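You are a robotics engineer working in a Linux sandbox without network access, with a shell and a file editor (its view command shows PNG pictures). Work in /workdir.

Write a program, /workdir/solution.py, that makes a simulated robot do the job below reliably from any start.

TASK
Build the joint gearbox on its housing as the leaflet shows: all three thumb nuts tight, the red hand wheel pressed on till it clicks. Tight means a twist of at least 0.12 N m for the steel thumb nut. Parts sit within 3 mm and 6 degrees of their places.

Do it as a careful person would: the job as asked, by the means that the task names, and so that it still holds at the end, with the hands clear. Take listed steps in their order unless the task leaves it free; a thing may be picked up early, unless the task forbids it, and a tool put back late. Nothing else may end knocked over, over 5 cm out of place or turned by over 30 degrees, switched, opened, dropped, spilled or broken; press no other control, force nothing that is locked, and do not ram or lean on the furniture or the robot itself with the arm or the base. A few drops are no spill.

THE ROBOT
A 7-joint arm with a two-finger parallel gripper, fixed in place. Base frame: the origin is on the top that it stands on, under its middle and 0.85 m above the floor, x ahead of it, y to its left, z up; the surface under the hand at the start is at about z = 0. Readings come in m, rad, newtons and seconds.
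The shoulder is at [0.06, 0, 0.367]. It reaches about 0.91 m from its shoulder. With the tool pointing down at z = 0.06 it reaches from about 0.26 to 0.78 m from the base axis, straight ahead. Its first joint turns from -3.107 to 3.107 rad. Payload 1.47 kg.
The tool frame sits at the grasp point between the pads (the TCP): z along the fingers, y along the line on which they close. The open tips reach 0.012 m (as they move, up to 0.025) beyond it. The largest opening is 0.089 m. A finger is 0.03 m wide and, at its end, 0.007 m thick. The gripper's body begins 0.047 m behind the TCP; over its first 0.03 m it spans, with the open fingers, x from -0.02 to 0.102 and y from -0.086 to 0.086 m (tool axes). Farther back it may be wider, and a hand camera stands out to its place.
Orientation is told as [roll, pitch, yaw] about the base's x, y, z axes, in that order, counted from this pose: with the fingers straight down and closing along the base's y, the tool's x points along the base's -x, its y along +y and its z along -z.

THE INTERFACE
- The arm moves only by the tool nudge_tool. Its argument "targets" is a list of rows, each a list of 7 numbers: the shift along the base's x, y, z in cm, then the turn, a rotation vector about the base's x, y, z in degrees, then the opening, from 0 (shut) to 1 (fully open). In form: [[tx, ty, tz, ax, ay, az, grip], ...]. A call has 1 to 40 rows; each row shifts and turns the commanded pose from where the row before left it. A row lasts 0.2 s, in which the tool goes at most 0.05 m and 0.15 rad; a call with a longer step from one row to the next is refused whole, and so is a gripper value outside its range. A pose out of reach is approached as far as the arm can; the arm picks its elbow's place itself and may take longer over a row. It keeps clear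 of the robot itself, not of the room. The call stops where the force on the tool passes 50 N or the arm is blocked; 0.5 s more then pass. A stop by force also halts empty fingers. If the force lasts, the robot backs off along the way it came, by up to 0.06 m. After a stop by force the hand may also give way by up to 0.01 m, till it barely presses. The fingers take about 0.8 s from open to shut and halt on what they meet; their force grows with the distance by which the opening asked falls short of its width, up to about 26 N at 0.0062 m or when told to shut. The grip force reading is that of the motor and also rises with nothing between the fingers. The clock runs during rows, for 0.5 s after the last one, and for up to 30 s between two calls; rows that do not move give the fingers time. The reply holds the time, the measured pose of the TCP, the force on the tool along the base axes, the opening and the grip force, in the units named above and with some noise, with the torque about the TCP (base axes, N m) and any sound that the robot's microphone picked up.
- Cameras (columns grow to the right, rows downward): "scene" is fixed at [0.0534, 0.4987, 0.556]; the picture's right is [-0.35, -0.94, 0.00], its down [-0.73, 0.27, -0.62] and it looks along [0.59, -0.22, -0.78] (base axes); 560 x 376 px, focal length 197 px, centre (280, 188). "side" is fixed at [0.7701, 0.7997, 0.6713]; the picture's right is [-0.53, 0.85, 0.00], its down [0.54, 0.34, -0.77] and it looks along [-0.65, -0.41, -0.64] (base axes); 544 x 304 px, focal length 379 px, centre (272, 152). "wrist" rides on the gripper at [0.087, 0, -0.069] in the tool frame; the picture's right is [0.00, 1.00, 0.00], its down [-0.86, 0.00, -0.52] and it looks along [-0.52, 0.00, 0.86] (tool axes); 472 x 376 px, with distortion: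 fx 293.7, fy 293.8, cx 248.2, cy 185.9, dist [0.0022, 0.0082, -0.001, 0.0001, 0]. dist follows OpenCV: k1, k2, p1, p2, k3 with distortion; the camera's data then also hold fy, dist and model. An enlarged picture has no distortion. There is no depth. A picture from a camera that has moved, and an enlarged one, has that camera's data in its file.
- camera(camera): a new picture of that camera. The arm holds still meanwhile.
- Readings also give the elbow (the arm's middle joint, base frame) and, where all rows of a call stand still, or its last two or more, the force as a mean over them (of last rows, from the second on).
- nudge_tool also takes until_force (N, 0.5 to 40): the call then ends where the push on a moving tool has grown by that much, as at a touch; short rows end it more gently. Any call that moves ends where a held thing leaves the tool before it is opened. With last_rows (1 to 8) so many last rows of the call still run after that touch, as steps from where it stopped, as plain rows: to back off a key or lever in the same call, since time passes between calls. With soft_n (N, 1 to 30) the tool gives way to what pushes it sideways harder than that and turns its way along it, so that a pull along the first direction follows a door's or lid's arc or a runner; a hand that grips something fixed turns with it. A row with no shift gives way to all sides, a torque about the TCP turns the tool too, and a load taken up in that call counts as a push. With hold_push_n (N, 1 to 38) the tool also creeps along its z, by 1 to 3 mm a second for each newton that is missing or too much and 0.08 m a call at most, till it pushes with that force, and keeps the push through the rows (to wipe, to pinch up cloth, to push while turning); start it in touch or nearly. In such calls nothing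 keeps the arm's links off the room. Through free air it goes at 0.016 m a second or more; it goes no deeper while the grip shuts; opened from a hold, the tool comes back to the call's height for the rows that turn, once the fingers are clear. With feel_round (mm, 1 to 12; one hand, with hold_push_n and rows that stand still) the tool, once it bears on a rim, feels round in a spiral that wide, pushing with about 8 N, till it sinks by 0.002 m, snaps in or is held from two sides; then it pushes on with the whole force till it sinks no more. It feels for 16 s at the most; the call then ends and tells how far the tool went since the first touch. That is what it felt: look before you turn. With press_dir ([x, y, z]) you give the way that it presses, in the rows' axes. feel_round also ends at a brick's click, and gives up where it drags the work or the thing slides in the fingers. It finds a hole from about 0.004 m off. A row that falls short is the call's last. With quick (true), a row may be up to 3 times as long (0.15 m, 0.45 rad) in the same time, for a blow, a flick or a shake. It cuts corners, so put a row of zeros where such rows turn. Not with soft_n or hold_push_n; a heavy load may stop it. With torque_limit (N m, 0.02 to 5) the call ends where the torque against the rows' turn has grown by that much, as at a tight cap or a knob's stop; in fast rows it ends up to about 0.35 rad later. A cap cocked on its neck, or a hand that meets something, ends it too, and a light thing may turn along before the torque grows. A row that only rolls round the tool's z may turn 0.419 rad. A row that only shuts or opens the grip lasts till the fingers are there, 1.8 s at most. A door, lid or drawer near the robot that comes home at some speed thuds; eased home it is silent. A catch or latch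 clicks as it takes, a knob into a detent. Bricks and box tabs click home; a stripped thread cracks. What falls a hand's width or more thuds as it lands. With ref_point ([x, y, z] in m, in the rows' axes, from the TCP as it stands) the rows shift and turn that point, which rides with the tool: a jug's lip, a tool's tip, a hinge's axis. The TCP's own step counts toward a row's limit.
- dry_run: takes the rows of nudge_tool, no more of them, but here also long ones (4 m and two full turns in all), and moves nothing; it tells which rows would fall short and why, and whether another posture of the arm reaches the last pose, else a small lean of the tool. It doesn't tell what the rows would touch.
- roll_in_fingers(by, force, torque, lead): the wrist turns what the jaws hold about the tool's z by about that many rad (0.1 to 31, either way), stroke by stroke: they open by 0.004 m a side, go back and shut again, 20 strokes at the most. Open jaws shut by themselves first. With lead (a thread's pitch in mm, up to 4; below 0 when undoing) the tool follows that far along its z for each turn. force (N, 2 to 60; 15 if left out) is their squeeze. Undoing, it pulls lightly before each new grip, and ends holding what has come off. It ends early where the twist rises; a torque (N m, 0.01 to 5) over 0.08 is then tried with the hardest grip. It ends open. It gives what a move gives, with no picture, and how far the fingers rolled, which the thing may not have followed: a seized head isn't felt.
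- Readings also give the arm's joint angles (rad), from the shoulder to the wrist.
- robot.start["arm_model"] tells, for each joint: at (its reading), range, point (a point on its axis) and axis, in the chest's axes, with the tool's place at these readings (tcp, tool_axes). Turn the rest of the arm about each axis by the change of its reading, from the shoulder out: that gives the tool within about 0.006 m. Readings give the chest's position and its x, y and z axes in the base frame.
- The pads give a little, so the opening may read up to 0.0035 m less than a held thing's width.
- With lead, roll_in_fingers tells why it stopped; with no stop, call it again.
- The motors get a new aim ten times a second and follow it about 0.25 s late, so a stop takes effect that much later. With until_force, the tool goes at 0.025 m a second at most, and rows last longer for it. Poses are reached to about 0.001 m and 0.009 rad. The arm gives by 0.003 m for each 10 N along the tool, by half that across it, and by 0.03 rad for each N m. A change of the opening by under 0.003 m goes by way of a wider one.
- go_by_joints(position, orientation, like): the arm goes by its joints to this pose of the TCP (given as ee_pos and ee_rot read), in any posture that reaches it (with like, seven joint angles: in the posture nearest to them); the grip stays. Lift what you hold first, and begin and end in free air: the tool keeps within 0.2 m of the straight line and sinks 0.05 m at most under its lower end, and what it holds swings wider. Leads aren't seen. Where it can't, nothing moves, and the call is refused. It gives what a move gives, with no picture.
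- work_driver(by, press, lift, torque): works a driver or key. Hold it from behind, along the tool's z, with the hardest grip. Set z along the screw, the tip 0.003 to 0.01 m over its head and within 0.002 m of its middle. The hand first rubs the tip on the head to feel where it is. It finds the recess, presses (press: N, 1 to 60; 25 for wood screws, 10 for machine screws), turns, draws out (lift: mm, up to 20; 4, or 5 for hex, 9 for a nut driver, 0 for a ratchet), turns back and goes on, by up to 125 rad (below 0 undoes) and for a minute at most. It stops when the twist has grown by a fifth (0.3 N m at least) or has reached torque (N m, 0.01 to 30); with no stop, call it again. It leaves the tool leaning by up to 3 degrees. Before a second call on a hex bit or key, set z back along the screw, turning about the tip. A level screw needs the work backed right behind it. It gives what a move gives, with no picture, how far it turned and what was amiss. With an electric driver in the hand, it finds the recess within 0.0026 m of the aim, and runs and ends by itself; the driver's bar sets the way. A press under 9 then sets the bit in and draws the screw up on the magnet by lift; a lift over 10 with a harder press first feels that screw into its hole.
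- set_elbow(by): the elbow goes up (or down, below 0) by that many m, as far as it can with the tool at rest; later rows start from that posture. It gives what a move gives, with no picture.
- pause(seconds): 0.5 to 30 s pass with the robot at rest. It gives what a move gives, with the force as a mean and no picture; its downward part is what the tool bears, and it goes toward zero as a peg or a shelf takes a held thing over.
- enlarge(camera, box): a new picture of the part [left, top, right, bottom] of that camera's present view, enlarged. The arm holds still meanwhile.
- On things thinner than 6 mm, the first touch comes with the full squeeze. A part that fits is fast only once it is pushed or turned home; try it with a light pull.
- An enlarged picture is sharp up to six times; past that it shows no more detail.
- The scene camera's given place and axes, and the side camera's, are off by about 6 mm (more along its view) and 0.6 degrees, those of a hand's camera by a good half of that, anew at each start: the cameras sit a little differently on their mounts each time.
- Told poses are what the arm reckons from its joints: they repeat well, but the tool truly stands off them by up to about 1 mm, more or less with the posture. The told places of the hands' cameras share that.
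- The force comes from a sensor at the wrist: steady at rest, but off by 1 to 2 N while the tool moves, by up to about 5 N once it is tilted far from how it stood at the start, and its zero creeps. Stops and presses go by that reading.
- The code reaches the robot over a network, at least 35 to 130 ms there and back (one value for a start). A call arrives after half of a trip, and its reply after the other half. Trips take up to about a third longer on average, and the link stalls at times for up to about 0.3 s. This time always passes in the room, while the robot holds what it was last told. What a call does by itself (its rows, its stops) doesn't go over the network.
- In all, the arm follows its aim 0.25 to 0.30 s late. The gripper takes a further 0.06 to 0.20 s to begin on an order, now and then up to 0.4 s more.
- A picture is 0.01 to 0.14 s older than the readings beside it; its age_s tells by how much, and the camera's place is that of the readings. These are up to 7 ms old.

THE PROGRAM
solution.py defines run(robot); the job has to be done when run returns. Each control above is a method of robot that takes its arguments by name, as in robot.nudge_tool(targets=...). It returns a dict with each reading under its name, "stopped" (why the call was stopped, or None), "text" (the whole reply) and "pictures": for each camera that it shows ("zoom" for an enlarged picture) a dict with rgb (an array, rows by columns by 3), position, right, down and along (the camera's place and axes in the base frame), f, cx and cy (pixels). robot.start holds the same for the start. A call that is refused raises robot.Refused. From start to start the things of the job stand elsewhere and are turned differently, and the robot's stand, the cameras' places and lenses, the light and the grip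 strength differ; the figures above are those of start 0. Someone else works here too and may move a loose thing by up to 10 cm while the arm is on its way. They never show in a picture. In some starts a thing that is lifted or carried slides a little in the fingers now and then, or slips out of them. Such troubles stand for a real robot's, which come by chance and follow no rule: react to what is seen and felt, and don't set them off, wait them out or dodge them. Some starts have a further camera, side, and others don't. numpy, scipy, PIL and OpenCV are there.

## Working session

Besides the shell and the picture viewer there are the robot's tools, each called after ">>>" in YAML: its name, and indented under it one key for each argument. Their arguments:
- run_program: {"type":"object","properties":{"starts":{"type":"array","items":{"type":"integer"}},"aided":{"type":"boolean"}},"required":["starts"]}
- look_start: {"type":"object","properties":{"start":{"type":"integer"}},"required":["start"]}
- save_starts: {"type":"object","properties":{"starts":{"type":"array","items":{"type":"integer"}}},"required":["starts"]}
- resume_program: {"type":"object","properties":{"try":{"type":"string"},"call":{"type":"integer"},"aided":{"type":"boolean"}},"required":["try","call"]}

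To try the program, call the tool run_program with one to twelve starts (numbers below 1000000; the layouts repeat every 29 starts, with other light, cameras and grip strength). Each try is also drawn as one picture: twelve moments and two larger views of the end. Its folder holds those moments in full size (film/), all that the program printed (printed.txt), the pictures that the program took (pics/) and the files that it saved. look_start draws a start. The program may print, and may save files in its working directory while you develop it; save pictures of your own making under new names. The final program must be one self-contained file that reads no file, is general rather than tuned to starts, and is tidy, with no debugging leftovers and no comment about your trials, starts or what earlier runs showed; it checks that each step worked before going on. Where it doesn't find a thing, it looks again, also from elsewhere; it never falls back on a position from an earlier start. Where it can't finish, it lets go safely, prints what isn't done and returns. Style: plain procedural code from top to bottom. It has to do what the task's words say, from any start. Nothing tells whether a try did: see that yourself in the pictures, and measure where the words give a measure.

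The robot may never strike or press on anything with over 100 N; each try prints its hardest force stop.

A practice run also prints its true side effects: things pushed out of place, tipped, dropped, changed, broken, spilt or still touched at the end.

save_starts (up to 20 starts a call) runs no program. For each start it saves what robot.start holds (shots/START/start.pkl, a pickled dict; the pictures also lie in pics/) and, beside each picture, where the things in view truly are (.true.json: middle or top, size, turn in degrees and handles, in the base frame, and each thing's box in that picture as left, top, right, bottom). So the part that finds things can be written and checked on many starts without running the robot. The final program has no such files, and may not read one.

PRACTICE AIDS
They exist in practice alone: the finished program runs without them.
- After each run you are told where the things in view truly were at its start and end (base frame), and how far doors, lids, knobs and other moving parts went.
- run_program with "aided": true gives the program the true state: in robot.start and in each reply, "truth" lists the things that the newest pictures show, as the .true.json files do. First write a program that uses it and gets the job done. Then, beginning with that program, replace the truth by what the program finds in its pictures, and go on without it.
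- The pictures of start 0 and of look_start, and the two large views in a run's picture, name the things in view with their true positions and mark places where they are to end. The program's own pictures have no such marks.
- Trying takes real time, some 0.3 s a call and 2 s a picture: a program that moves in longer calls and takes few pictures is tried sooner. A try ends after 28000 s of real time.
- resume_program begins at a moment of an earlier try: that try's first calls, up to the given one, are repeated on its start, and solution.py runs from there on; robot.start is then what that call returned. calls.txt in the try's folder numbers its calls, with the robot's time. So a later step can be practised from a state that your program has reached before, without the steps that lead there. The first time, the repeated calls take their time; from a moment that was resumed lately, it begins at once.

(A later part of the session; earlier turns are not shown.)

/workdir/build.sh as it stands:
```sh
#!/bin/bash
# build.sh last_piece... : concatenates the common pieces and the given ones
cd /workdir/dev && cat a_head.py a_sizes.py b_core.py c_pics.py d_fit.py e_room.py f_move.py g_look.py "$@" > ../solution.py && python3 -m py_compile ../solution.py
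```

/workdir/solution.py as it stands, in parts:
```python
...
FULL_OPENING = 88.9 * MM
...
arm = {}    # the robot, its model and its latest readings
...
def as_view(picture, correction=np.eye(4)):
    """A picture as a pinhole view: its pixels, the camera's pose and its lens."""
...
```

>>> run_program:
  starts: [0,1,3,4,7,8,10,12,16,21,22,23]

```text
start 0: the program ran to its end; ended at 94 s after 167 calls; force stops 0; side effects: none; picture: runs/008_start0/film.png
truly, at the start (base frame, m): red cam shaft middle [0.388, 0.296, 0.045], turned -44.0 degrees; ball bearing middle [0.283, 0.294, 0.024], turned 93.0 degrees; brass roller middle [0.121, 0.697, 0.01], turned -115.0 degrees; brass roller middle [0.345, 0.567, 0.028], turned -163.0 degrees; brass roller middle [0.087, 0.552, 0.01], turned -173.0 degrees; brass roller middle [0.237, 0.543, 0.028], turned 63.0 degrees; brass roller middle [0.115, 0.652, 0.01], turned 97.0 degrees; brass roller middle [0.169, 0.355, 0.028], turned -169.0 degrees; brass roller middle [0.16, 0.713, 0.028], turned 23.0 degrees; brass roller middle [0.132, 0.416, 0.01], turned 150.0 degrees; brass roller middle [0.378, 0.492, 0.028], turned -43.0 degrees; blue lobed disc middle [0.197, 0.265, 0.028], turned -70.0 degrees; cover ring middle [0.32, 0.175, 0.03], turned -90.0 degrees; yellow output flange middle [0.195, 0.155, 0.037], turned -90.0 degrees; steel thumb nut middle [0.318, 0.737, 0.01], turned 0.0 degrees; steel thumb nut middle [0.21, 0.656, 0.025], turned -165.0 degrees
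truly, at the end (base frame, m): red cam shaft middle [0.388, 0.296, 0.045], turned -44.0 degrees; ball bearing middle [0.283, 0.294, 0.024], turned 93.0 degrees; brass roller middle [0.121, 0.697, 0.01], turned -115.0 degrees; brass roller middle [0.345, 0.567, 0.028], turned -163.0 degrees; brass roller middle [0.087, 0.552, 0.01], turned -173.0 degrees; brass roller middle [0.237, 0.543, 0.028], turned 63.0 degrees; brass roller middle [0.115, 0.652, 0.01], turned 97.0 degrees; brass roller middle [0.169, 0.355, 0.028], turned -169.0 degrees; brass roller middle [0.16, 0.713, 0.028], turned 23.0 degrees; brass roller middle [0.132, 0.416, 0.01], turned 150.0 degrees; brass roller middle [0.378, 0.492, 0.028], turned -43.0 degrees; blue lobed disc middle [0.197, 0.265, 0.028], turned -70.0 degrees; cover ring middle [0.32, 0.175, 0.03], turned -90.0 degrees; yellow output flange middle [0.195, 0.155, 0.037], turned -90.0 degrees; steel thumb nut middle [0.318, 0.737, 0.01], turned 0.0 degrees; steel thumb nut middle [0.21, 0.656, 0.025], turned -165.0 degrees

start 1: the program ran to its end; ended at 85 s after 142 calls; force stops 0; side effects: none; picture: runs/008_start1/film.png
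truly, at the start (base frame, m): red cam shaft middle [0.092, 0.584, 0.027], turned -40.0 degrees; ball bearing middle [0.377, 0.25, 0.024], turned -99.0 degrees; brass roller middle [0.144, 0.437, 0.028], turned 159.0 degrees; brass roller middle [0.312, 0.48, 0.028], turned 117.0 degrees; brass roller middle [0.37, 0.52, 0.028], turned 176.0 degrees; brass roller middle [0.41, 0.305, 0.01], turned 85.0 degrees; brass roller middle [0.13, 0.514, 0.007], turned 90.0 degrees; brass roller middle [0.398, 0.373, 0.01], turned -175.0 degrees; brass roller middle [0.155, 0.316, 0.028], turned 117.0 degrees; brass roller middle [0.303, 0.601, 0.028], turned -164.0 degrees; brass roller middle [0.403, 0.422, 0.01], turned -24.0 degrees; blue lobed disc middle [0.077, 0.314, 0.01], turned 166.0 degrees; cover ring middle [0.32, 0.075, 0.03], turned -90.0 degrees; yellow output flange middle [0.195, 0.055, 0.037], turned -90.0 degrees; steel thumb nut middle [0.184, 0.639, 0.01], turned -19.0 degrees; steel thumb nut middle [0.359, 0.462, 0.025], turned -74.0 degrees
truly, at the end (base frame, m): red cam shaft middle [0.092, 0.584, 0.027], turned -40.0 degrees; ball bearing middle [0.377, 0.25, 0.024], turned -99.0 degrees; brass roller middle [0.144, 0.437, 0.028], turned 159.0 degrees; brass roller middle [0.312, 0.48, 0.028], turned 117.0 degrees; brass roller middle [0.37, 0.52, 0.028], turned 176.0 degrees; brass roller middle [0.41, 0.305, 0.01], turned 85.0 degrees; brass roller middle [0.13, 0.514, 0.007], turned 90.0 degrees; brass roller middle [0.398, 0.373, 0.01], turned -175.0 degrees; brass roller middle [0.155, 0.316, 0.028], turned 117.0 degrees; brass roller middle [0.303, 0.601, 0.028], turned -164.0 degrees; brass roller middle [0.403, 0.422, 0.01], turned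 -24.0 degrees; blue lobed disc middle [0.077, 0.314, 0.01], turned 166.0 degrees; cover ring middle [0.32, 0.075, 0.03], turned -90.0 degrees; yellow output flange middle [0.195, 0.055, 0.037], turned -90.0 degrees; steel thumb nut middle [0.184, 0.639, 0.01], turned -19.0 degrees; steel thumb nut middle [0.359, 0.462, 0.025], turned -74.0 degrees

start 3: the program ran to its end; ended at 85 s after 142 calls; force stops 0; side effects: none; picture: runs/008_start3/film.png
truly, at the start (base frame, m): red cam shaft middle [0.301, 0.598, 0.045], turned -32.0 degrees; ball bearing middle [0.4, 0.381, 0.016], turned 54.0 degrees; brass roller middle [0.262, 0.508, 0.028], turned -78.0 degrees; brass roller middle [0.224, 0.576, 0.028], turned 113.0 degrees; brass roller middle [0.146, 0.501, 0.028], turned -90.0 degrees; brass roller middle [0.2, 0.538, 0.028], turned 98.0 degrees; brass roller middle [0.357, 0.508, 0.028], turned 68.0 degrees; brass roller middle [0.082, 0.523, 0.01], turned -48.0 degrees; brass roller middle [0.092, 0.737, 0.01], turned 28.0 degrees; brass roller middle [0.398, 0.727, 0.01], turned -79.0 degrees; brass roller middle [0.389, 0.662, 0.028], turned -82.0 degrees; blue lobed disc middle [0.197, 0.265, 0.028], turned -70.0 degrees; cover ring middle [0.32, 0.175, 0.03], turned -90.0 degrees; yellow output flange middle [0.195, 0.155, 0.037], turned -90.0 degrees; steel thumb nut middle [0.402, 0.567, 0.007], turned 156.0 degrees; steel thumb nut middle [0.124, 0.424, 0.007], turned 14.0 degrees
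truly, at the end (base frame, m): red cam shaft middle [0.301, 0.598, 0.045], turned -32.0 degrees; ball bearing middle [0.4, 0.381, 0.016], turned 54.0 degrees; brass roller middle [0.262, 0.508, 0.028], turned -78.0 degrees; brass roller middle [0.224, 0.576, 0.028], turned 113.0 degrees; brass roller middle [0.146, 0.501, 0.028], turned -90.0 degrees; brass roller middle [0.2, 0.538, 0.028], turned 98.0 degrees; brass roller middle [0.357, 0.508, 0.028], turned 68.0 degrees; brass roller middle [0.082, 0.523, 0.01], turned -48.0 degrees; brass roller middle [0.092, 0.737, 0.01], turned 28.0 degrees; brass roller middle [0.398, 0.727, 0.01], turned -79.0 degrees; brass roller middle [0.389, 0.662, 0.028], turned -82.0 degrees; blue lobed disc middle [0.197, 0.265, 0.028], turned -70.0 degrees; cover ring middle [0.32, 0.175, 0.03], turned -90.0 degrees; yellow output flange middle [0.195, 0.155, 0.037], turned -90.0 degrees; steel thumb nut middle [0.402, 0.567, 0.007], turned 156.0 degrees; steel thumb nut middle [0.124, 0.424, 0.007], turned 14.0 degrees

start 4: the program ran to its end; ended at 89 s after 141 calls; force stops 0; side effects: none; picture: runs/008_start4/film.png
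truly, at the start (base frame, m): red cam shaft middle [0.424, 0.453, 0.009], turned 87.0 degrees; ball bearing middle [0.357, 0.187, 0.024], turned -113.0 degrees; brass roller middle [0.107, 0.65, 0.01], turned 44.0 degrees; brass roller middle [0.126, 0.433, 0.007], turned 89.0 degrees; brass roller middle [0.152, 0.341, 0.028], turned 1.0 degrees; brass roller middle [0.148, 0.493, 0.028], turned -15.0 degrees; brass roller middle [0.182, 0.405, 0.028], turned -84.0 degrees; brass roller middle [0.252, 0.454, 0.028], turned 14.0 degrees; brass roller middle [0.178, 0.634, 0.007], turned -164.0 degrees; brass roller middle [0.328, 0.637, 0.01], turned 58.0 degrees; brass roller middle [0.281, 0.639, 0.01], turned -133.0 degrees; blue lobed disc middle [0.197, 0.165, 0.028], turned -70.0 degrees; cover ring middle [0.32, 0.075, 0.03], turned -90.0 degrees; yellow output flange middle [0.195, 0.055, 0.037], turned -90.0 degrees; steel thumb nut middle [0.428, 0.557, 0.007], turned -154.0 degrees; steel thumb nut middle [0.3, 0.575, 0.025], turned -172.0 degrees
truly, at the end (base frame, m): red cam shaft middle [0.424, 0.453, 0.009], turned 87.0 degrees; ball bearing middle [0.357, 0.187, 0.024], turned -113.0 degrees; brass roller middle [0.107, 0.65, 0.01], turned 44.0 degrees; brass roller middle [0.126, 0.433, 0.007], turned 89.0 degrees; brass roller middle [0.152, 0.341, 0.028], turned 1.0 degrees; brass roller middle [0.148, 0.493, 0.028], turned -15.0 degrees; brass roller middle [0.182, 0.405, 0.028], turned -84.0 degrees; brass roller middle [0.252, 0.454, 0.028], turned 14.0 degrees; brass roller middle [0.178, 0.634, 0.007], turned -164.0 degrees; brass roller middle [0.328, 0.637, 0.01], turned 58.0 degrees; brass roller middle [0.281, 0.639, 0.01],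 turned -133.0 degrees; blue lobed disc middle [0.197, 0.165, 0.028], turned -70.0 degrees; cover ring middle [0.32, 0.075, 0.03], turned -90.0 degrees; yellow output flange middle [0.195, 0.055, 0.037], turned -90.0 degrees; steel thumb nut middle [0.428, 0.557, 0.007], turned -154.0 degrees; steel thumb nut middle [0.3, 0.575, 0.025], turned -172.0 degrees

start 7: the program ran to its end; ended at 81 s after 142 calls; force stops 0; side effects: none; picture: runs/008_start7/film.png
truly, at the start (base frame, m): red cam shaft middle [0.106, 0.455, 0.008], turned 94.0 degrees; ball bearing middle [0.299, 0.019, 0.006], turned -31.0 degrees; brass roller middle [0.412, 0.577, 0.01], turned 152.0 degrees; brass roller middle [0.345, 0.536, 0.028], turned -153.0 degrees; brass roller middle [0.379, 0.656, 0.028], turned -43.0 degrees; brass roller middle [0.185, 0.496, 0.028], turned 85.0 degrees; brass roller middle [0.383, 0.509, 0.028], turned 135.0 degrees; brass roller middle [0.408, 0.267, 0.01], turned 67.0 degrees; brass roller middle [0.251, 0.592, 0.028], turned -132.0 degrees; brass roller middle [0.377, 0.389, 0.028], turned -157.0 degrees; brass roller middle [0.118, 0.64, 0.01], turned -174.0 degrees; blue lobed disc middle [0.197, 0.215, 0.028], turned -70.0 degrees; cover ring middle [0.32, 0.125, 0.03], turned -90.0 degrees; yellow output flange middle [0.109, 0.355, 0.019], turned -33.0 degrees; steel thumb nut middle [0.42, 0.633, 0.007], turned -117.0 degrees; steel thumb nut middle [0.295, 0.68, 0.011], turned 154.0 degrees
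truly, at the end (base frame, m): red cam shaft middle [0.106, 0.455, 0.008], turned 94.0 degrees; ball bearing middle [0.299, 0.019, 0.006], turned -31.0 degrees; brass roller middle [0.412, 0.577, 0.01], turned 152.0 degrees; brass roller middle [0.345, 0.536, 0.028], turned -153.0 degrees; brass roller middle [0.379, 0.656, 0.028], turned -43.0 degrees; brass roller middle [0.185, 0.496, 0.028], turned 85.0 degrees; brass roller middle [0.383, 0.509, 0.028], turned 135.0 degrees; brass roller middle [0.408, 0.267, 0.01], turned 67.0 degrees; brass roller middle [0.251, 0.592, 0.028], turned -132.0 degrees; brass roller middle [0.377, 0.389, 0.028], turned -157.0 degrees; brass roller middle [0.118, 0.64, 0.01], turned -174.0 degrees; blue lobed disc middle [0.197, 0.215, 0.028], turned -70.0 degrees; cover ring middle [0.32, 0.125, 0.03], turned -90.0 degrees; yellow output flange middle [0.109, 0.355, 0.019], turned -33.0 degrees; steel thumb nut middle [0.42, 0.633, 0.007], turned -117.0 degrees; steel thumb nut middle [0.295, 0.68, 0.011], turned 154.0 degrees

start 8: the program ran to its end; ended at 90 s after 134 calls; force stops 0; side effects: none; picture: runs/008_start8/film.png
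truly, at the start (base frame, m): red cam shaft middle [0.078, 0.675, 0.027], turned 134.0 degrees; ball bearing middle [0.407, 0.434, 0.016], turned 93.0 degrees; brass roller middle [0.365, 0.705, 0.028], turned 147.0 degrees; brass roller middle [0.082, 0.575, 0.01], turned -30.0 degrees; brass roller middle [0.167, 0.756, 0.01], turned 117.0 degrees; brass roller middle [0.406, 0.609, 0.007], turned -72.0 degrees; brass roller middle [0.128, 0.555, 0.01], turned 132.0 degrees; brass roller middle [0.387, 0.348, 0.028], turned -152.0 degrees; brass roller middle [0.126, 0.478, 0.007], turned 89.0 degrees; brass roller middle [0.419, 0.691, 0.01], turned -90.0 degrees; brass roller middle [0.105, 0.475, 0.01], turned -36.0 degrees; blue lobed disc middle [0.076, 0.318, 0.01], turned 130.0 degrees; cover ring middle [0.32, 0.175, 0.03], turned -90.0 degrees; yellow output flange middle [0.195, 0.155, 0.037], turned -90.0 degrees; steel thumb nut middle [0.381, 0.524, 0.025], turned -16.0 degrees; steel thumb nut middle [0.248, 0.734, 0.007], turned 50.0 degrees
truly, at the end (base frame, m): red cam shaft middle [0.078, 0.675, 0.027], turned 134.0 degrees; ball bearing middle [0.407, 0.434, 0.016], turned 93.0 degrees; brass roller middle [0.365, 0.705, 0.028], turned 147.0 degrees; brass roller middle [0.082, 0.575, 0.01], turned -30.0 degrees; brass roller middle [0.167, 0.756, 0.01], turned 117.0 degrees; brass roller middle [0.406, 0.609, 0.007], turned -72.0 degrees; brass roller middle [0.128, 0.555, 0.01], turned 132.0 degrees; brass roller middle [0.387, 0.348, 0.028], turned -152.0 degrees; brass roller middle [0.126, 0.478, 0.007], turned 89.0 degrees; brass roller middle [0.419, 0.691, 0.01], turned -90.0 degrees; brass roller middle [0.105, 0.475, 0.01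], turned -36.0 degrees; blue lobed disc middle [0.076, 0.318, 0.01], turned 130.0 degrees; cover ring middle [0.32, 0.175, 0.03], turned -90.0 degrees; yellow output flange middle [0.195, 0.155, 0.037], turned -90.0 degrees; steel thumb nut middle [0.381, 0.524, 0.025], turned -16.0 degrees; steel thumb nut middle [0.248, 0.734, 0.007], turned 50.0 degrees

start 10: the program ran to its end; ended at 81 s after 141 calls; force stops 0; side effects: none; picture: runs/008_start10/film.png
truly, at the start (base frame, m): red cam shaft middle [0.151, 0.482, 0.045], turned 34.0 degrees; ball bearing middle [0.167, 0.424, 0.024], turned -80.0 degrees; brass roller middle [0.382, 0.435, 0.028], turned -91.0 degrees; brass roller middle [0.389, 0.468, 0.028], turned 151.0 degrees; brass roller middle [0.178, 0.652, 0.01], turned -177.0 degrees; brass roller middle [0.409, 0.383, 0.01], turned 148.0 degrees; brass roller middle [0.29, 0.211, 0.028], turned 44.0 degrees; brass roller middle [0.41, 0.517, 0.01], turned 3.0 degrees; brass roller middle [0.169, 0.275, 0.028], turned 95.0 degrees; brass roller middle [0.097, 0.546, 0.01], turned -36.0 degrees; brass roller middle [0.095, 0.471, 0.01], turned -95.0 degrees; blue lobed disc middle [0.197, 0.165, 0.028], turned -70.0 degrees; cover ring middle [0.32, 0.075, 0.03], turned -90.0 degrees; yellow output flange middle [0.122, 0.336, 0.027], turned 155.0 degrees; steel thumb nut middle [0.128, 0.656, 0.007], turned 152.0 degrees; steel thumb nut middle [0.264, 0.458, 0.025], turned 9.0 degrees
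truly, at the end (base frame, m): red cam shaft middle [0.151, 0.482, 0.045], turned 34.0 degrees; ball bearing middle [0.167, 0.424, 0.024], turned -80.0 degrees; brass roller middle [0.382, 0.435, 0.028], turned -91.0 degrees; brass roller middle [0.389, 0.468, 0.028], turned 151.0 degrees; brass roller middle [0.178, 0.652, 0.01], turned -177.0 degrees; brass roller middle [0.409, 0.383, 0.01], turned 148.0 degrees; brass roller middle [0.29, 0.211, 0.028], turned 44.0 degrees; brass roller middle [0.41, 0.517, 0.01], turned 3.0 degrees; brass roller middle [0.169, 0.275, 0.028], turned 95.0 degrees; brass roller middle [0.097, 0.546, 0.01], turned -36.0 degrees; brass roller middle [0.095, 0.471, 0.01], turned -95.0 degrees; blue lobed disc middle [0.197, 0.165, 0.028], turned -70.0 degrees; cover ring middle [0.32, 0.075, 0.03], turned -90.0 degrees; yellow output flange middle [0.122, 0.336, 0.027], turned 155.0 degrees; steel thumb nut middle [0.128, 0.656, 0.007], turned 152.0 degrees; steel thumb nut middle [0.264, 0.458, 0.025], turned 9.0 degrees

start 12: the program ran to its end; ended at 88 s after 142 calls; force stops 0; side effects: none; picture: runs/008_start12/film.png
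truly, at the start (base frame, m): red cam shaft middle [0.316, 0.503, 0.045], turned -172.0 degrees; ball bearing middle [0.357, 0.401, 0.006], turned -11.0 degrees; brass roller middle [0.219, 0.542, 0.028], turned -176.0 degrees; brass roller middle [0.073, 0.547, 0.01], turned -167.0 degrees; brass roller middle [0.051, 0.349, 0.01], turned 147.0 degrees; brass roller middle [0.194, 0.73, 0.007], turned 0.0 degrees; brass roller middle [0.184, 0.595, 0.028], turned 83.0 degrees; brass roller middle [0.139, 0.776, 0.01], turned 34.0 degrees; brass roller middle [0.061, 0.397, 0.01], turned -84.0 degrees; brass roller middle [0.049, 0.702, 0.01], turned 4.0 degrees; brass roller middle [0.313, 0.456, 0.028], turned -59.0 degrees; blue lobed disc middle [0.147, 0.265, 0.028], turned -70.0 degrees; cover ring middle [0.27, 0.175, 0.03], turned -90.0 degrees; yellow output flange middle [0.078, 0.458, 0.027], turned 169.0 degrees; steel thumb nut middle [0.354, 0.554, 0.007], turned -177.0 degrees; steel thumb nut middle [0.319, 0.699, 0.025], turned 38.0 degrees
truly, at the end (base frame, m): red cam shaft middle [0.316, 0.503, 0.045], turned -172.0 degrees; ball bearing middle [0.357, 0.401, 0.006], turned -11.0 degrees; brass roller middle [0.219, 0.542, 0.028], turned -176.0 degrees; brass roller middle [0.073, 0.547, 0.01], turned -167.0 degrees; brass roller middle [0.051, 0.349, 0.01], turned 147.0 degrees; brass roller middle [0.194, 0.73, 0.007], turned 0.0 degrees; brass roller middle [0.184, 0.595, 0.028], turned 83.0 degrees; brass roller middle [0.139, 0.776, 0.01], turned 34.0 degrees; brass roller middle [0.061, 0.397, 0.01], turned -84.0 degrees; brass roller middle [0.049, 0.702, 0.01], turned 4.0 degrees; brass roller middle [0.313, 0.456, 0.028],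 turned -59.0 degrees; blue lobed disc middle [0.147, 0.265, 0.028], turned -70.0 degrees; cover ring middle [0.27, 0.175, 0.03], turned -90.0 degrees; yellow output flange middle [0.078, 0.458, 0.027], turned 169.0 degrees; steel thumb nut middle [0.354, 0.554, 0.007], turned -177.0 degrees; steel thumb nut middle [0.319, 0.699, 0.025], turned 38.0 degrees

start 16: the program ran to its end; ended at 98 s after 140 calls; force stops 0; side effects: none; picture: runs/008_start16/film.png
truly, at the start (base frame, m): red cam shaft middle [0.33, 0.104, 0.045], turned 15.0 degrees; ball bearing middle [0.184, 0.067, 0.006], turned -7.0 degrees; brass roller middle [0.583, 0.359, 0.01], turned -1.0 degrees; brass roller middle [0.614, 0.195, 0.028], turned -169.0 degrees; brass roller middle [0.588, 0.163, 0.028], turned 70.0 degrees; brass roller middle [0.558, 0.138, 0.028], turned -166.0 degrees; brass roller middle [0.266, 0.14, 0.01], turned -15.0 degrees; brass roller middle [0.432, 0.255, 0.007], turned -135.0 degrees; brass roller middle [0.646, 0.221, 0.028], turned -171.0 degrees; brass roller middle [0.508, 0.067, 0.028], turned 94.0 degrees; brass roller middle [0.343, -0.097, 0.028], turned 56.0 degrees; blue lobed disc middle [0.256, -0.023, 0.028], turned -115.0 degrees; cover ring middle [0.279, -0.173, 0.03], turned -135.0 degrees; yellow output flange middle [0.177, -0.099, 0.037], turned -135.0 degrees; steel thumb nut middle [0.635, 0.34, 0.007], turned -158.0 degrees; steel thumb nut middle [0.592, 0.115, 0.025], turned -138.0 degrees
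truly, at the end (base frame, m): red cam shaft middle [0.33, 0.104, 0.045], turned 15.0 degrees; ball bearing middle [0.184, 0.067, 0.006], turned -7.0 degrees; brass roller middle [0.583, 0.359, 0.01], turned -1.0 degrees; brass roller middle [0.614, 0.195, 0.028], turned -169.0 degrees; brass roller middle [0.588, 0.163, 0.028], turned 70.0 degrees; brass roller middle [0.558, 0.138, 0.028], turned -166.0 degrees; brass roller middle [0.266, 0.14, 0.01], turned -15.0 degrees; brass roller middle [0.432, 0.255, 0.007], turned -135.0 degrees; brass roller middle [0.646, 0.221, 0.028], turned -171.0 degrees; brass roller middle [0.508, 0.067, 0.028], turned 94.0 degrees; brass roller middle [0.343, -0.097, 0.028], turned 56.0 degrees; blue lobed disc middle [0.256, -0.023, 0.028], turned -115.0 degrees; cover ring middle [0.279, -0.173, 0.03], turned -135.0 degrees; yellow output flange middle [0.177, -0.099, 0.037], turned -135.0 degrees; steel thumb nut middle [0.635, 0.34, 0.007], turned -158.0 degrees; steel thumb nut middle [0.592, 0.115, 0.025], turned -138.0 degrees

start 21: the program ran to its end; ended at 88 s after 142 calls; force stops 0; side effects: none; picture: runs/008_start21/film.png
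truly, at the start (base frame, m): red cam shaft middle [0.159, 0.509, 0.045], turned -30.0 degrees; ball bearing middle [0.428, 0.363, 0.006], turned -67.0 degrees; brass roller middle [0.405, 0.641, 0.007], turned -87.0 degrees; brass roller middle [0.323, 0.514, 0.028], turned 47.0 degrees; brass roller middle [0.228, 0.285, 0.028], turned 81.0 degrees; brass roller middle [0.412, 0.441, 0.01], turned 5.0 degrees; brass roller middle [0.077, 0.642, 0.01], turned 89.0 degrees; brass roller middle [0.397, 0.746, 0.01], turned 36.0 degrees; brass roller middle [0.199, 0.752, 0.007], turned 170.0 degrees; brass roller middle [0.379, 0.435, 0.028], turned 156.0 degrees; brass roller middle [0.211, 0.69, 0.028], turned 161.0 degrees; blue lobed disc middle [0.103, 0.317, 0.02], turned 14.0 degrees; cover ring middle [0.32, 0.175, 0.03], turned -90.0 degrees; yellow output flange middle [0.195, 0.155, 0.037], turned -90.0 degrees; steel thumb nut middle [0.124, 0.418, 0.007], turned -104.0 degrees; steel thumb nut middle [0.22, 0.595, 0.025], turned -94.0 degrees
truly, at the end (base frame, m): red cam shaft middle [0.159, 0.509, 0.045], turned -30.0 degrees; ball bearing middle [0.428, 0.363, 0.006], turned -67.0 degrees; brass roller middle [0.405, 0.641, 0.007], turned -87.0 degrees; brass roller middle [0.323, 0.514, 0.028], turned 47.0 degrees; brass roller middle [0.228, 0.285, 0.028], turned 81.0 degrees; brass roller middle [0.412, 0.441, 0.01], turned 5.0 degrees; brass roller middle [0.077, 0.642, 0.01], turned 89.0 degrees; brass roller middle [0.397, 0.746, 0.01], turned 36.0 degrees; brass roller middle [0.199, 0.752, 0.007], turned 170.0 degrees; brass roller middle [0.379, 0.435, 0.028], turned 156.0 degrees; brass roller middle [0.211, 0.69, 0.028], turned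 161.0 degrees; blue lobed disc middle [0.103, 0.317, 0.02], turned 14.0 degrees; cover ring middle [0.32, 0.175, 0.03], turned -90.0 degrees; yellow output flange middle [0.195, 0.155, 0.037], turned -90.0 degrees; steel thumb nut middle [0.124, 0.418, 0.007], turned -104.0 degrees; steel thumb nut middle [0.22, 0.595, 0.025], turned -94.0 degrees

start 22: the program ran to its end; ended at 83 s after 141 calls; force stops 0; side effects: none; picture: runs/008_start22/film.png
truly, at the start (base frame, m): red cam shaft middle [0.377, 0.351, 0.045], turned -140.0 degrees; ball bearing middle [0.131, 0.424, 0.016], turned -73.0 degrees; brass roller middle [0.125, 0.35, 0.01], turned 86.0 degrees; brass roller middle [0.247, 0.66, 0.028], turned -97.0 degrees; brass roller middle [0.169, 0.34, 0.028], turned 58.0 degrees; brass roller middle [0.412, 0.368, 0.01], turned -6.0 degrees; brass roller middle [0.175, 0.683, 0.01], turned -35.0 degrees; brass roller middle [0.179, 0.556, 0.028], turned -74.0 degrees; brass roller middle [0.124, 0.465, 0.01], turned 162.0 degrees; brass roller middle [0.123, 0.631, 0.01], turned 101.0 degrees; brass roller middle [0.363, 0.692, 0.007], turned 21.0 degrees; blue lobed disc middle [0.197, 0.215, 0.028], turned -70.0 degrees; cover ring middle [0.32, 0.125, 0.03], turned -90.0 degrees; yellow output flange middle [0.195, 0.105, 0.037], turned -90.0 degrees; steel thumb nut middle [0.261, 0.514, 0.025], turned 23.0 degrees; steel thumb nut middle [0.391, 0.694, 0.007], turned -170.0 degrees
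truly, at the end (base frame, m): red cam shaft middle [0.377, 0.351, 0.045], turned -140.0 degrees; ball bearing middle [0.131, 0.424, 0.016], turned -73.0 degrees; brass roller middle [0.125, 0.35, 0.01], turned 86.0 degrees; brass roller middle [0.247, 0.66, 0.028], turned -97.0 degrees; brass roller middle [0.169, 0.34, 0.028], turned 58.0 degrees; brass roller middle [0.412, 0.368, 0.01], turned -6.0 degrees; brass roller middle [0.175, 0.683, 0.01], turned -35.0 degrees; brass roller middle [0.179, 0.556, 0.028], turned -74.0 degrees; brass roller middle [0.124, 0.465, 0.01], turned 162.0 degrees; brass roller middle [0.123, 0.631, 0.01], turned 101.0 degrees; brass roller middle [0.363, 0.692, 0.007], turned 21.0 degrees; blue lobed disc middle [0.197, 0.215, 0.028], turned -70.0 degrees; cover ring middle [0.32, 0.125, 0.03], turned -90.0 degrees; yellow output flange middle [0.195, 0.105, 0.037], turned -90.0 degrees; steel thumb nut middle [0.261, 0.514, 0.025], turned 23.0 degrees; steel thumb nut middle [0.391, 0.694, 0.007], turned -170.0 degrees

start 23: the program ran to its end; ended at 88 s after 141 calls; force stops 0; side effects: none; picture: runs/008_start23/film.png
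truly, at the start (base frame, m): red cam shaft middle [0.105, 0.566, 0.009], turned 94.0 degrees; ball bearing middle [0.384, 0.256, 0.024], turned -140.0 degrees; brass roller middle [0.082, 0.329, 0.01], turned -38.0 degrees; brass roller middle [0.098, 0.293, 0.01], turned 96.0 degrees; brass roller middle [0.411, 0.435, 0.01], turned 119.0 degrees; brass roller middle [0.373, 0.381, 0.028], turned -163.0 degrees; brass roller middle [0.35, 0.636, 0.01], turned 129.0 degrees; brass roller middle [0.137, 0.647, 0.01], turned -103.0 degrees; brass roller middle [0.146, 0.586, 0.028], turned -94.0 degrees; brass roller middle [0.122, 0.457, 0.007], turned -91.0 degrees; brass roller middle [0.143, 0.416, 0.028], turned -163.0 degrees; blue lobed disc middle [0.197, 0.165, 0.028], turned -70.0 degrees; cover ring middle [0.32, 0.075, 0.03], turned -90.0 degrees; yellow output flange middle [0.195, 0.055, 0.037], turned -90.0 degrees; steel thumb nut middle [0.245, 0.492, 0.025], turned 17.0 degrees; steel thumb nut middle [0.406, 0.587, 0.01], turned -52.0 degrees
truly, at the end (base frame, m): red cam shaft middle [0.105, 0.566, 0.009], turned 94.0 degrees; ball bearing middle [0.384, 0.256, 0.024], turned -140.0 degrees; brass roller middle [0.082, 0.329, 0.01], turned -38.0 degrees; brass roller middle [0.098, 0.293, 0.01], turned 96.0 degrees; brass roller middle [0.411, 0.435, 0.01], turned 119.0 degrees; brass roller middle [0.373, 0.381, 0.028], turned -163.0 degrees; brass roller middle [0.35, 0.636, 0.01], turned 129.0 degrees; brass roller middle [0.137, 0.647, 0.01], turned -103.0 degrees; brass roller middle [0.146, 0.586, 0.028], turned -94.0 degrees; brass roller middle [0.122, 0.457, 0.007], turned -91.0 degrees; brass roller middle [0.143, 0.416, 0.028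], turned -163.0 degrees; blue lobed disc middle [0.197, 0.165, 0.028], turned -70.0 degrees; cover ring middle [0.32, 0.075, 0.03], turned -90.0 degrees; yellow output flange middle [0.195, 0.055, 0.037], turned -90.0 degrees; steel thumb nut middle [0.245, 0.492, 0.025], turned 17.0 degrees; steel thumb nut middle [0.406, 0.587, 0.01], turned -52.0 degrees
```

```bash
cd /workdir
for s in 0 1 3 4 7 8 10 12 16 21 22 23; do head -1 runs/008_start$s/log.txt; done; cat runs/008_start8/log.txt; ls runs/008_start0; du -sh runs; df -h . | tail -1
cat > dev/env.py <<'E'
import sys,os,pickle,json,time,glob
sys.path[:0]=['/workdir','/workdir/dev']
import solution as S
from solution import *
np.set_printoptions(suppress=True,linewidth=200,precision=3)
def unpack(v):
    v=dict(v); v['rgb']=cv2.imdecode(v['rgb'],1)
    if 'plain' in v: v['plain']=unpack(v['plain'])
    return v
def load(n):
    D=pickle.load(open(sorted(glob.glob(f'/workdir/runs/*_start{n}/survey.pkl'))[-1],'rb'))
    for k in('sharp','own'): D[k]=[unpack(v) for v in D.get(k,[])]
    D['out']=[[unpack(v) for v in t] for t in D['out']]
    st=pickle.load(open(f'/workdir/shots/{n%29}/start.pkl','rb'))
    arm.update(model=st['arm_model'],chest=np.array(st['chest position']),held=None,width=FULL_OPENING,mount=D['mount'],correction=D['corr'],joints=np.array(st['joint angles']),lens=as_view(st['pictures']['wrist']))
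    return D
def truth(n):
    T={}
    for c in('scene','side','wrist'):
        for t in json.load(open(f'/workdir/shots/{n%29}/pics/000_{c}.true.json'))['things']: T[tuple(t['centre'])]=t
    return list(T.values())
def bgr(v): return np.ascontiguousarray(v['rgb'][...,::-1])
def tile(ims,cols):
    h=max(i.shape[0] for i in ims); w=max(i.shape[1] for i in ims); M=np.zeros(((len(ims)+cols-1)//cols*h,cols*w,3),np.uint8)
    for k,i in enumerate(ims): M[k//cols*h:k//cols*h+i.shape[0],k%cols*w:k%cols*w+i.shape[1]]=i if i.ndim==3 else i[...,None]
    return M
def show(im,name='t'): cv2.imwrite(f'/workdir/pics/{name}.png',im)
E
cat > /tmp/t3.py <<'E'
exec(open('/workdir/dev/env.py').read())
D=load(0)
show(bgr(D['sharp'][1]))
show(tile([bgr(v['plain']) for v in D['sharp'][2:]]+[bgr(t[0]) for t in D['out']],4),'u')
show(cv2.resize(tile([bgr(v) for v in D['own']],3),None,fx=.7,fy=.7,interpolation=cv2.INTER_AREA),'v')
E
python3 /tmp/t3.py
```

```text
calib 0.9917216674443718 [ 1.264 -3.052 -2.263] [-0.431 -0.038  0.005] 19.3316810131073
calib 0.9840196133938619 [ 1.628 -1.838 -1.07 ] [-0.252  0.034 -0.535] 18.755960702896118
calib 0.9853876414819565 [ 2.329 -2.945  0.574] [ 0.045  0.236 -0.028] 19.127953052520752
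calib 0.9843114382036628 [-3.896 -2.89   6.794] [-0.035 -0.079 -0.143] 17.256321668624878
calib 0.986151298954155 [ 1.112  0.333 -1.362] [-0.097 -0.334  0.271] 18.304463386535645
calib 0.99078235089544 [-1.069 -0.445 -2.561] [-0.409  0.101  0.09 ] 19.894898891448975
calib 0.9920197194730646 [2.184 0.021 0.793] [-0.222 -0.413  0.251] 19.421755075454712
calib 0.9555388691419445 [-2.314 -2.592  2.068] [-0.361 -0.168  0.124] 20.413705110549927
calib 0.9857521970759276 [ 1.196  0.563 -5.23 ] [-0.19   0.166 -0.059] 19.274800777435303
calib 0.9740729165970627 [-1.726 -0.448  0.055] [-0.166 -0.357 -0.044] 21.289169311523438
calib 0.9727450183065849 [1.656 1.675 0.679] [-0.157 -0.163 -0.168] 18.268702507019043
calib 0.9653458673494864 [-0.938 -2.147 -4.012] [-0.22  -0.376  0.516] 16.53814387321472
calib 0.99078235089544 [-1.069 -0.445 -2.561] [-0.409  0.101  0.09 ] 19.894898891448975
eye [ 1.056  0.328  0.019  1.693  0.524  0.78  -1.068] 32.006367444992065
eye [ 1.225  0.278  0.084  1.789  0.41   0.641 -0.81 ] 40.56784272193909
eye [ 0.925  0.178  0.028  1.88   0.574  0.806 -1.229] 54.20604348182678
eye [ 1.089 -0.335  0.021  2.449  0.576  0.689 -1.112] 65.51453804969788
eye [ 0.625 -0.236  0.005  2.314  0.634  0.956 -1.546] 76.48138356208801
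eye [ 0.586 -0.911  0.005  2.779  0.571  1.15  -1.445] 88.03365898132324
eye [ 0.026 -0.436  0.     2.435  0.546  1.321 -1.995] 96.53049373626709
eye [ 0.197 -0.744  0.021  2.656  0.579  1.304 -1.799] 106.81429815292358
out 3 [ 0.339 -0.635 -0.005  2.278 -0.049  1.464 -0.983] 118.38906240463257
out 3 [ 0.532 -0.017  0.007  1.854  0.122  1.311 -2.124] 130.26003456115723
out 3 [ 0.86   0.094  0.079  1.801  0.098  1.068 -2.299] 142.04156517982483
out 3 [ 1.511  0.339 -0.04   1.689 -0.782  0.824  2.365] 154.4693729877472
out 3 [1.344 0.005 0.08  1.824 0.003 1.183 1.721] 163.85361647605896
calls.txt
film
film.png
log.txt
pics
printed.txt
solution.py
survey.pkl
778M	runs
/dev/vda        252G  2.3G   79G   3% /
```

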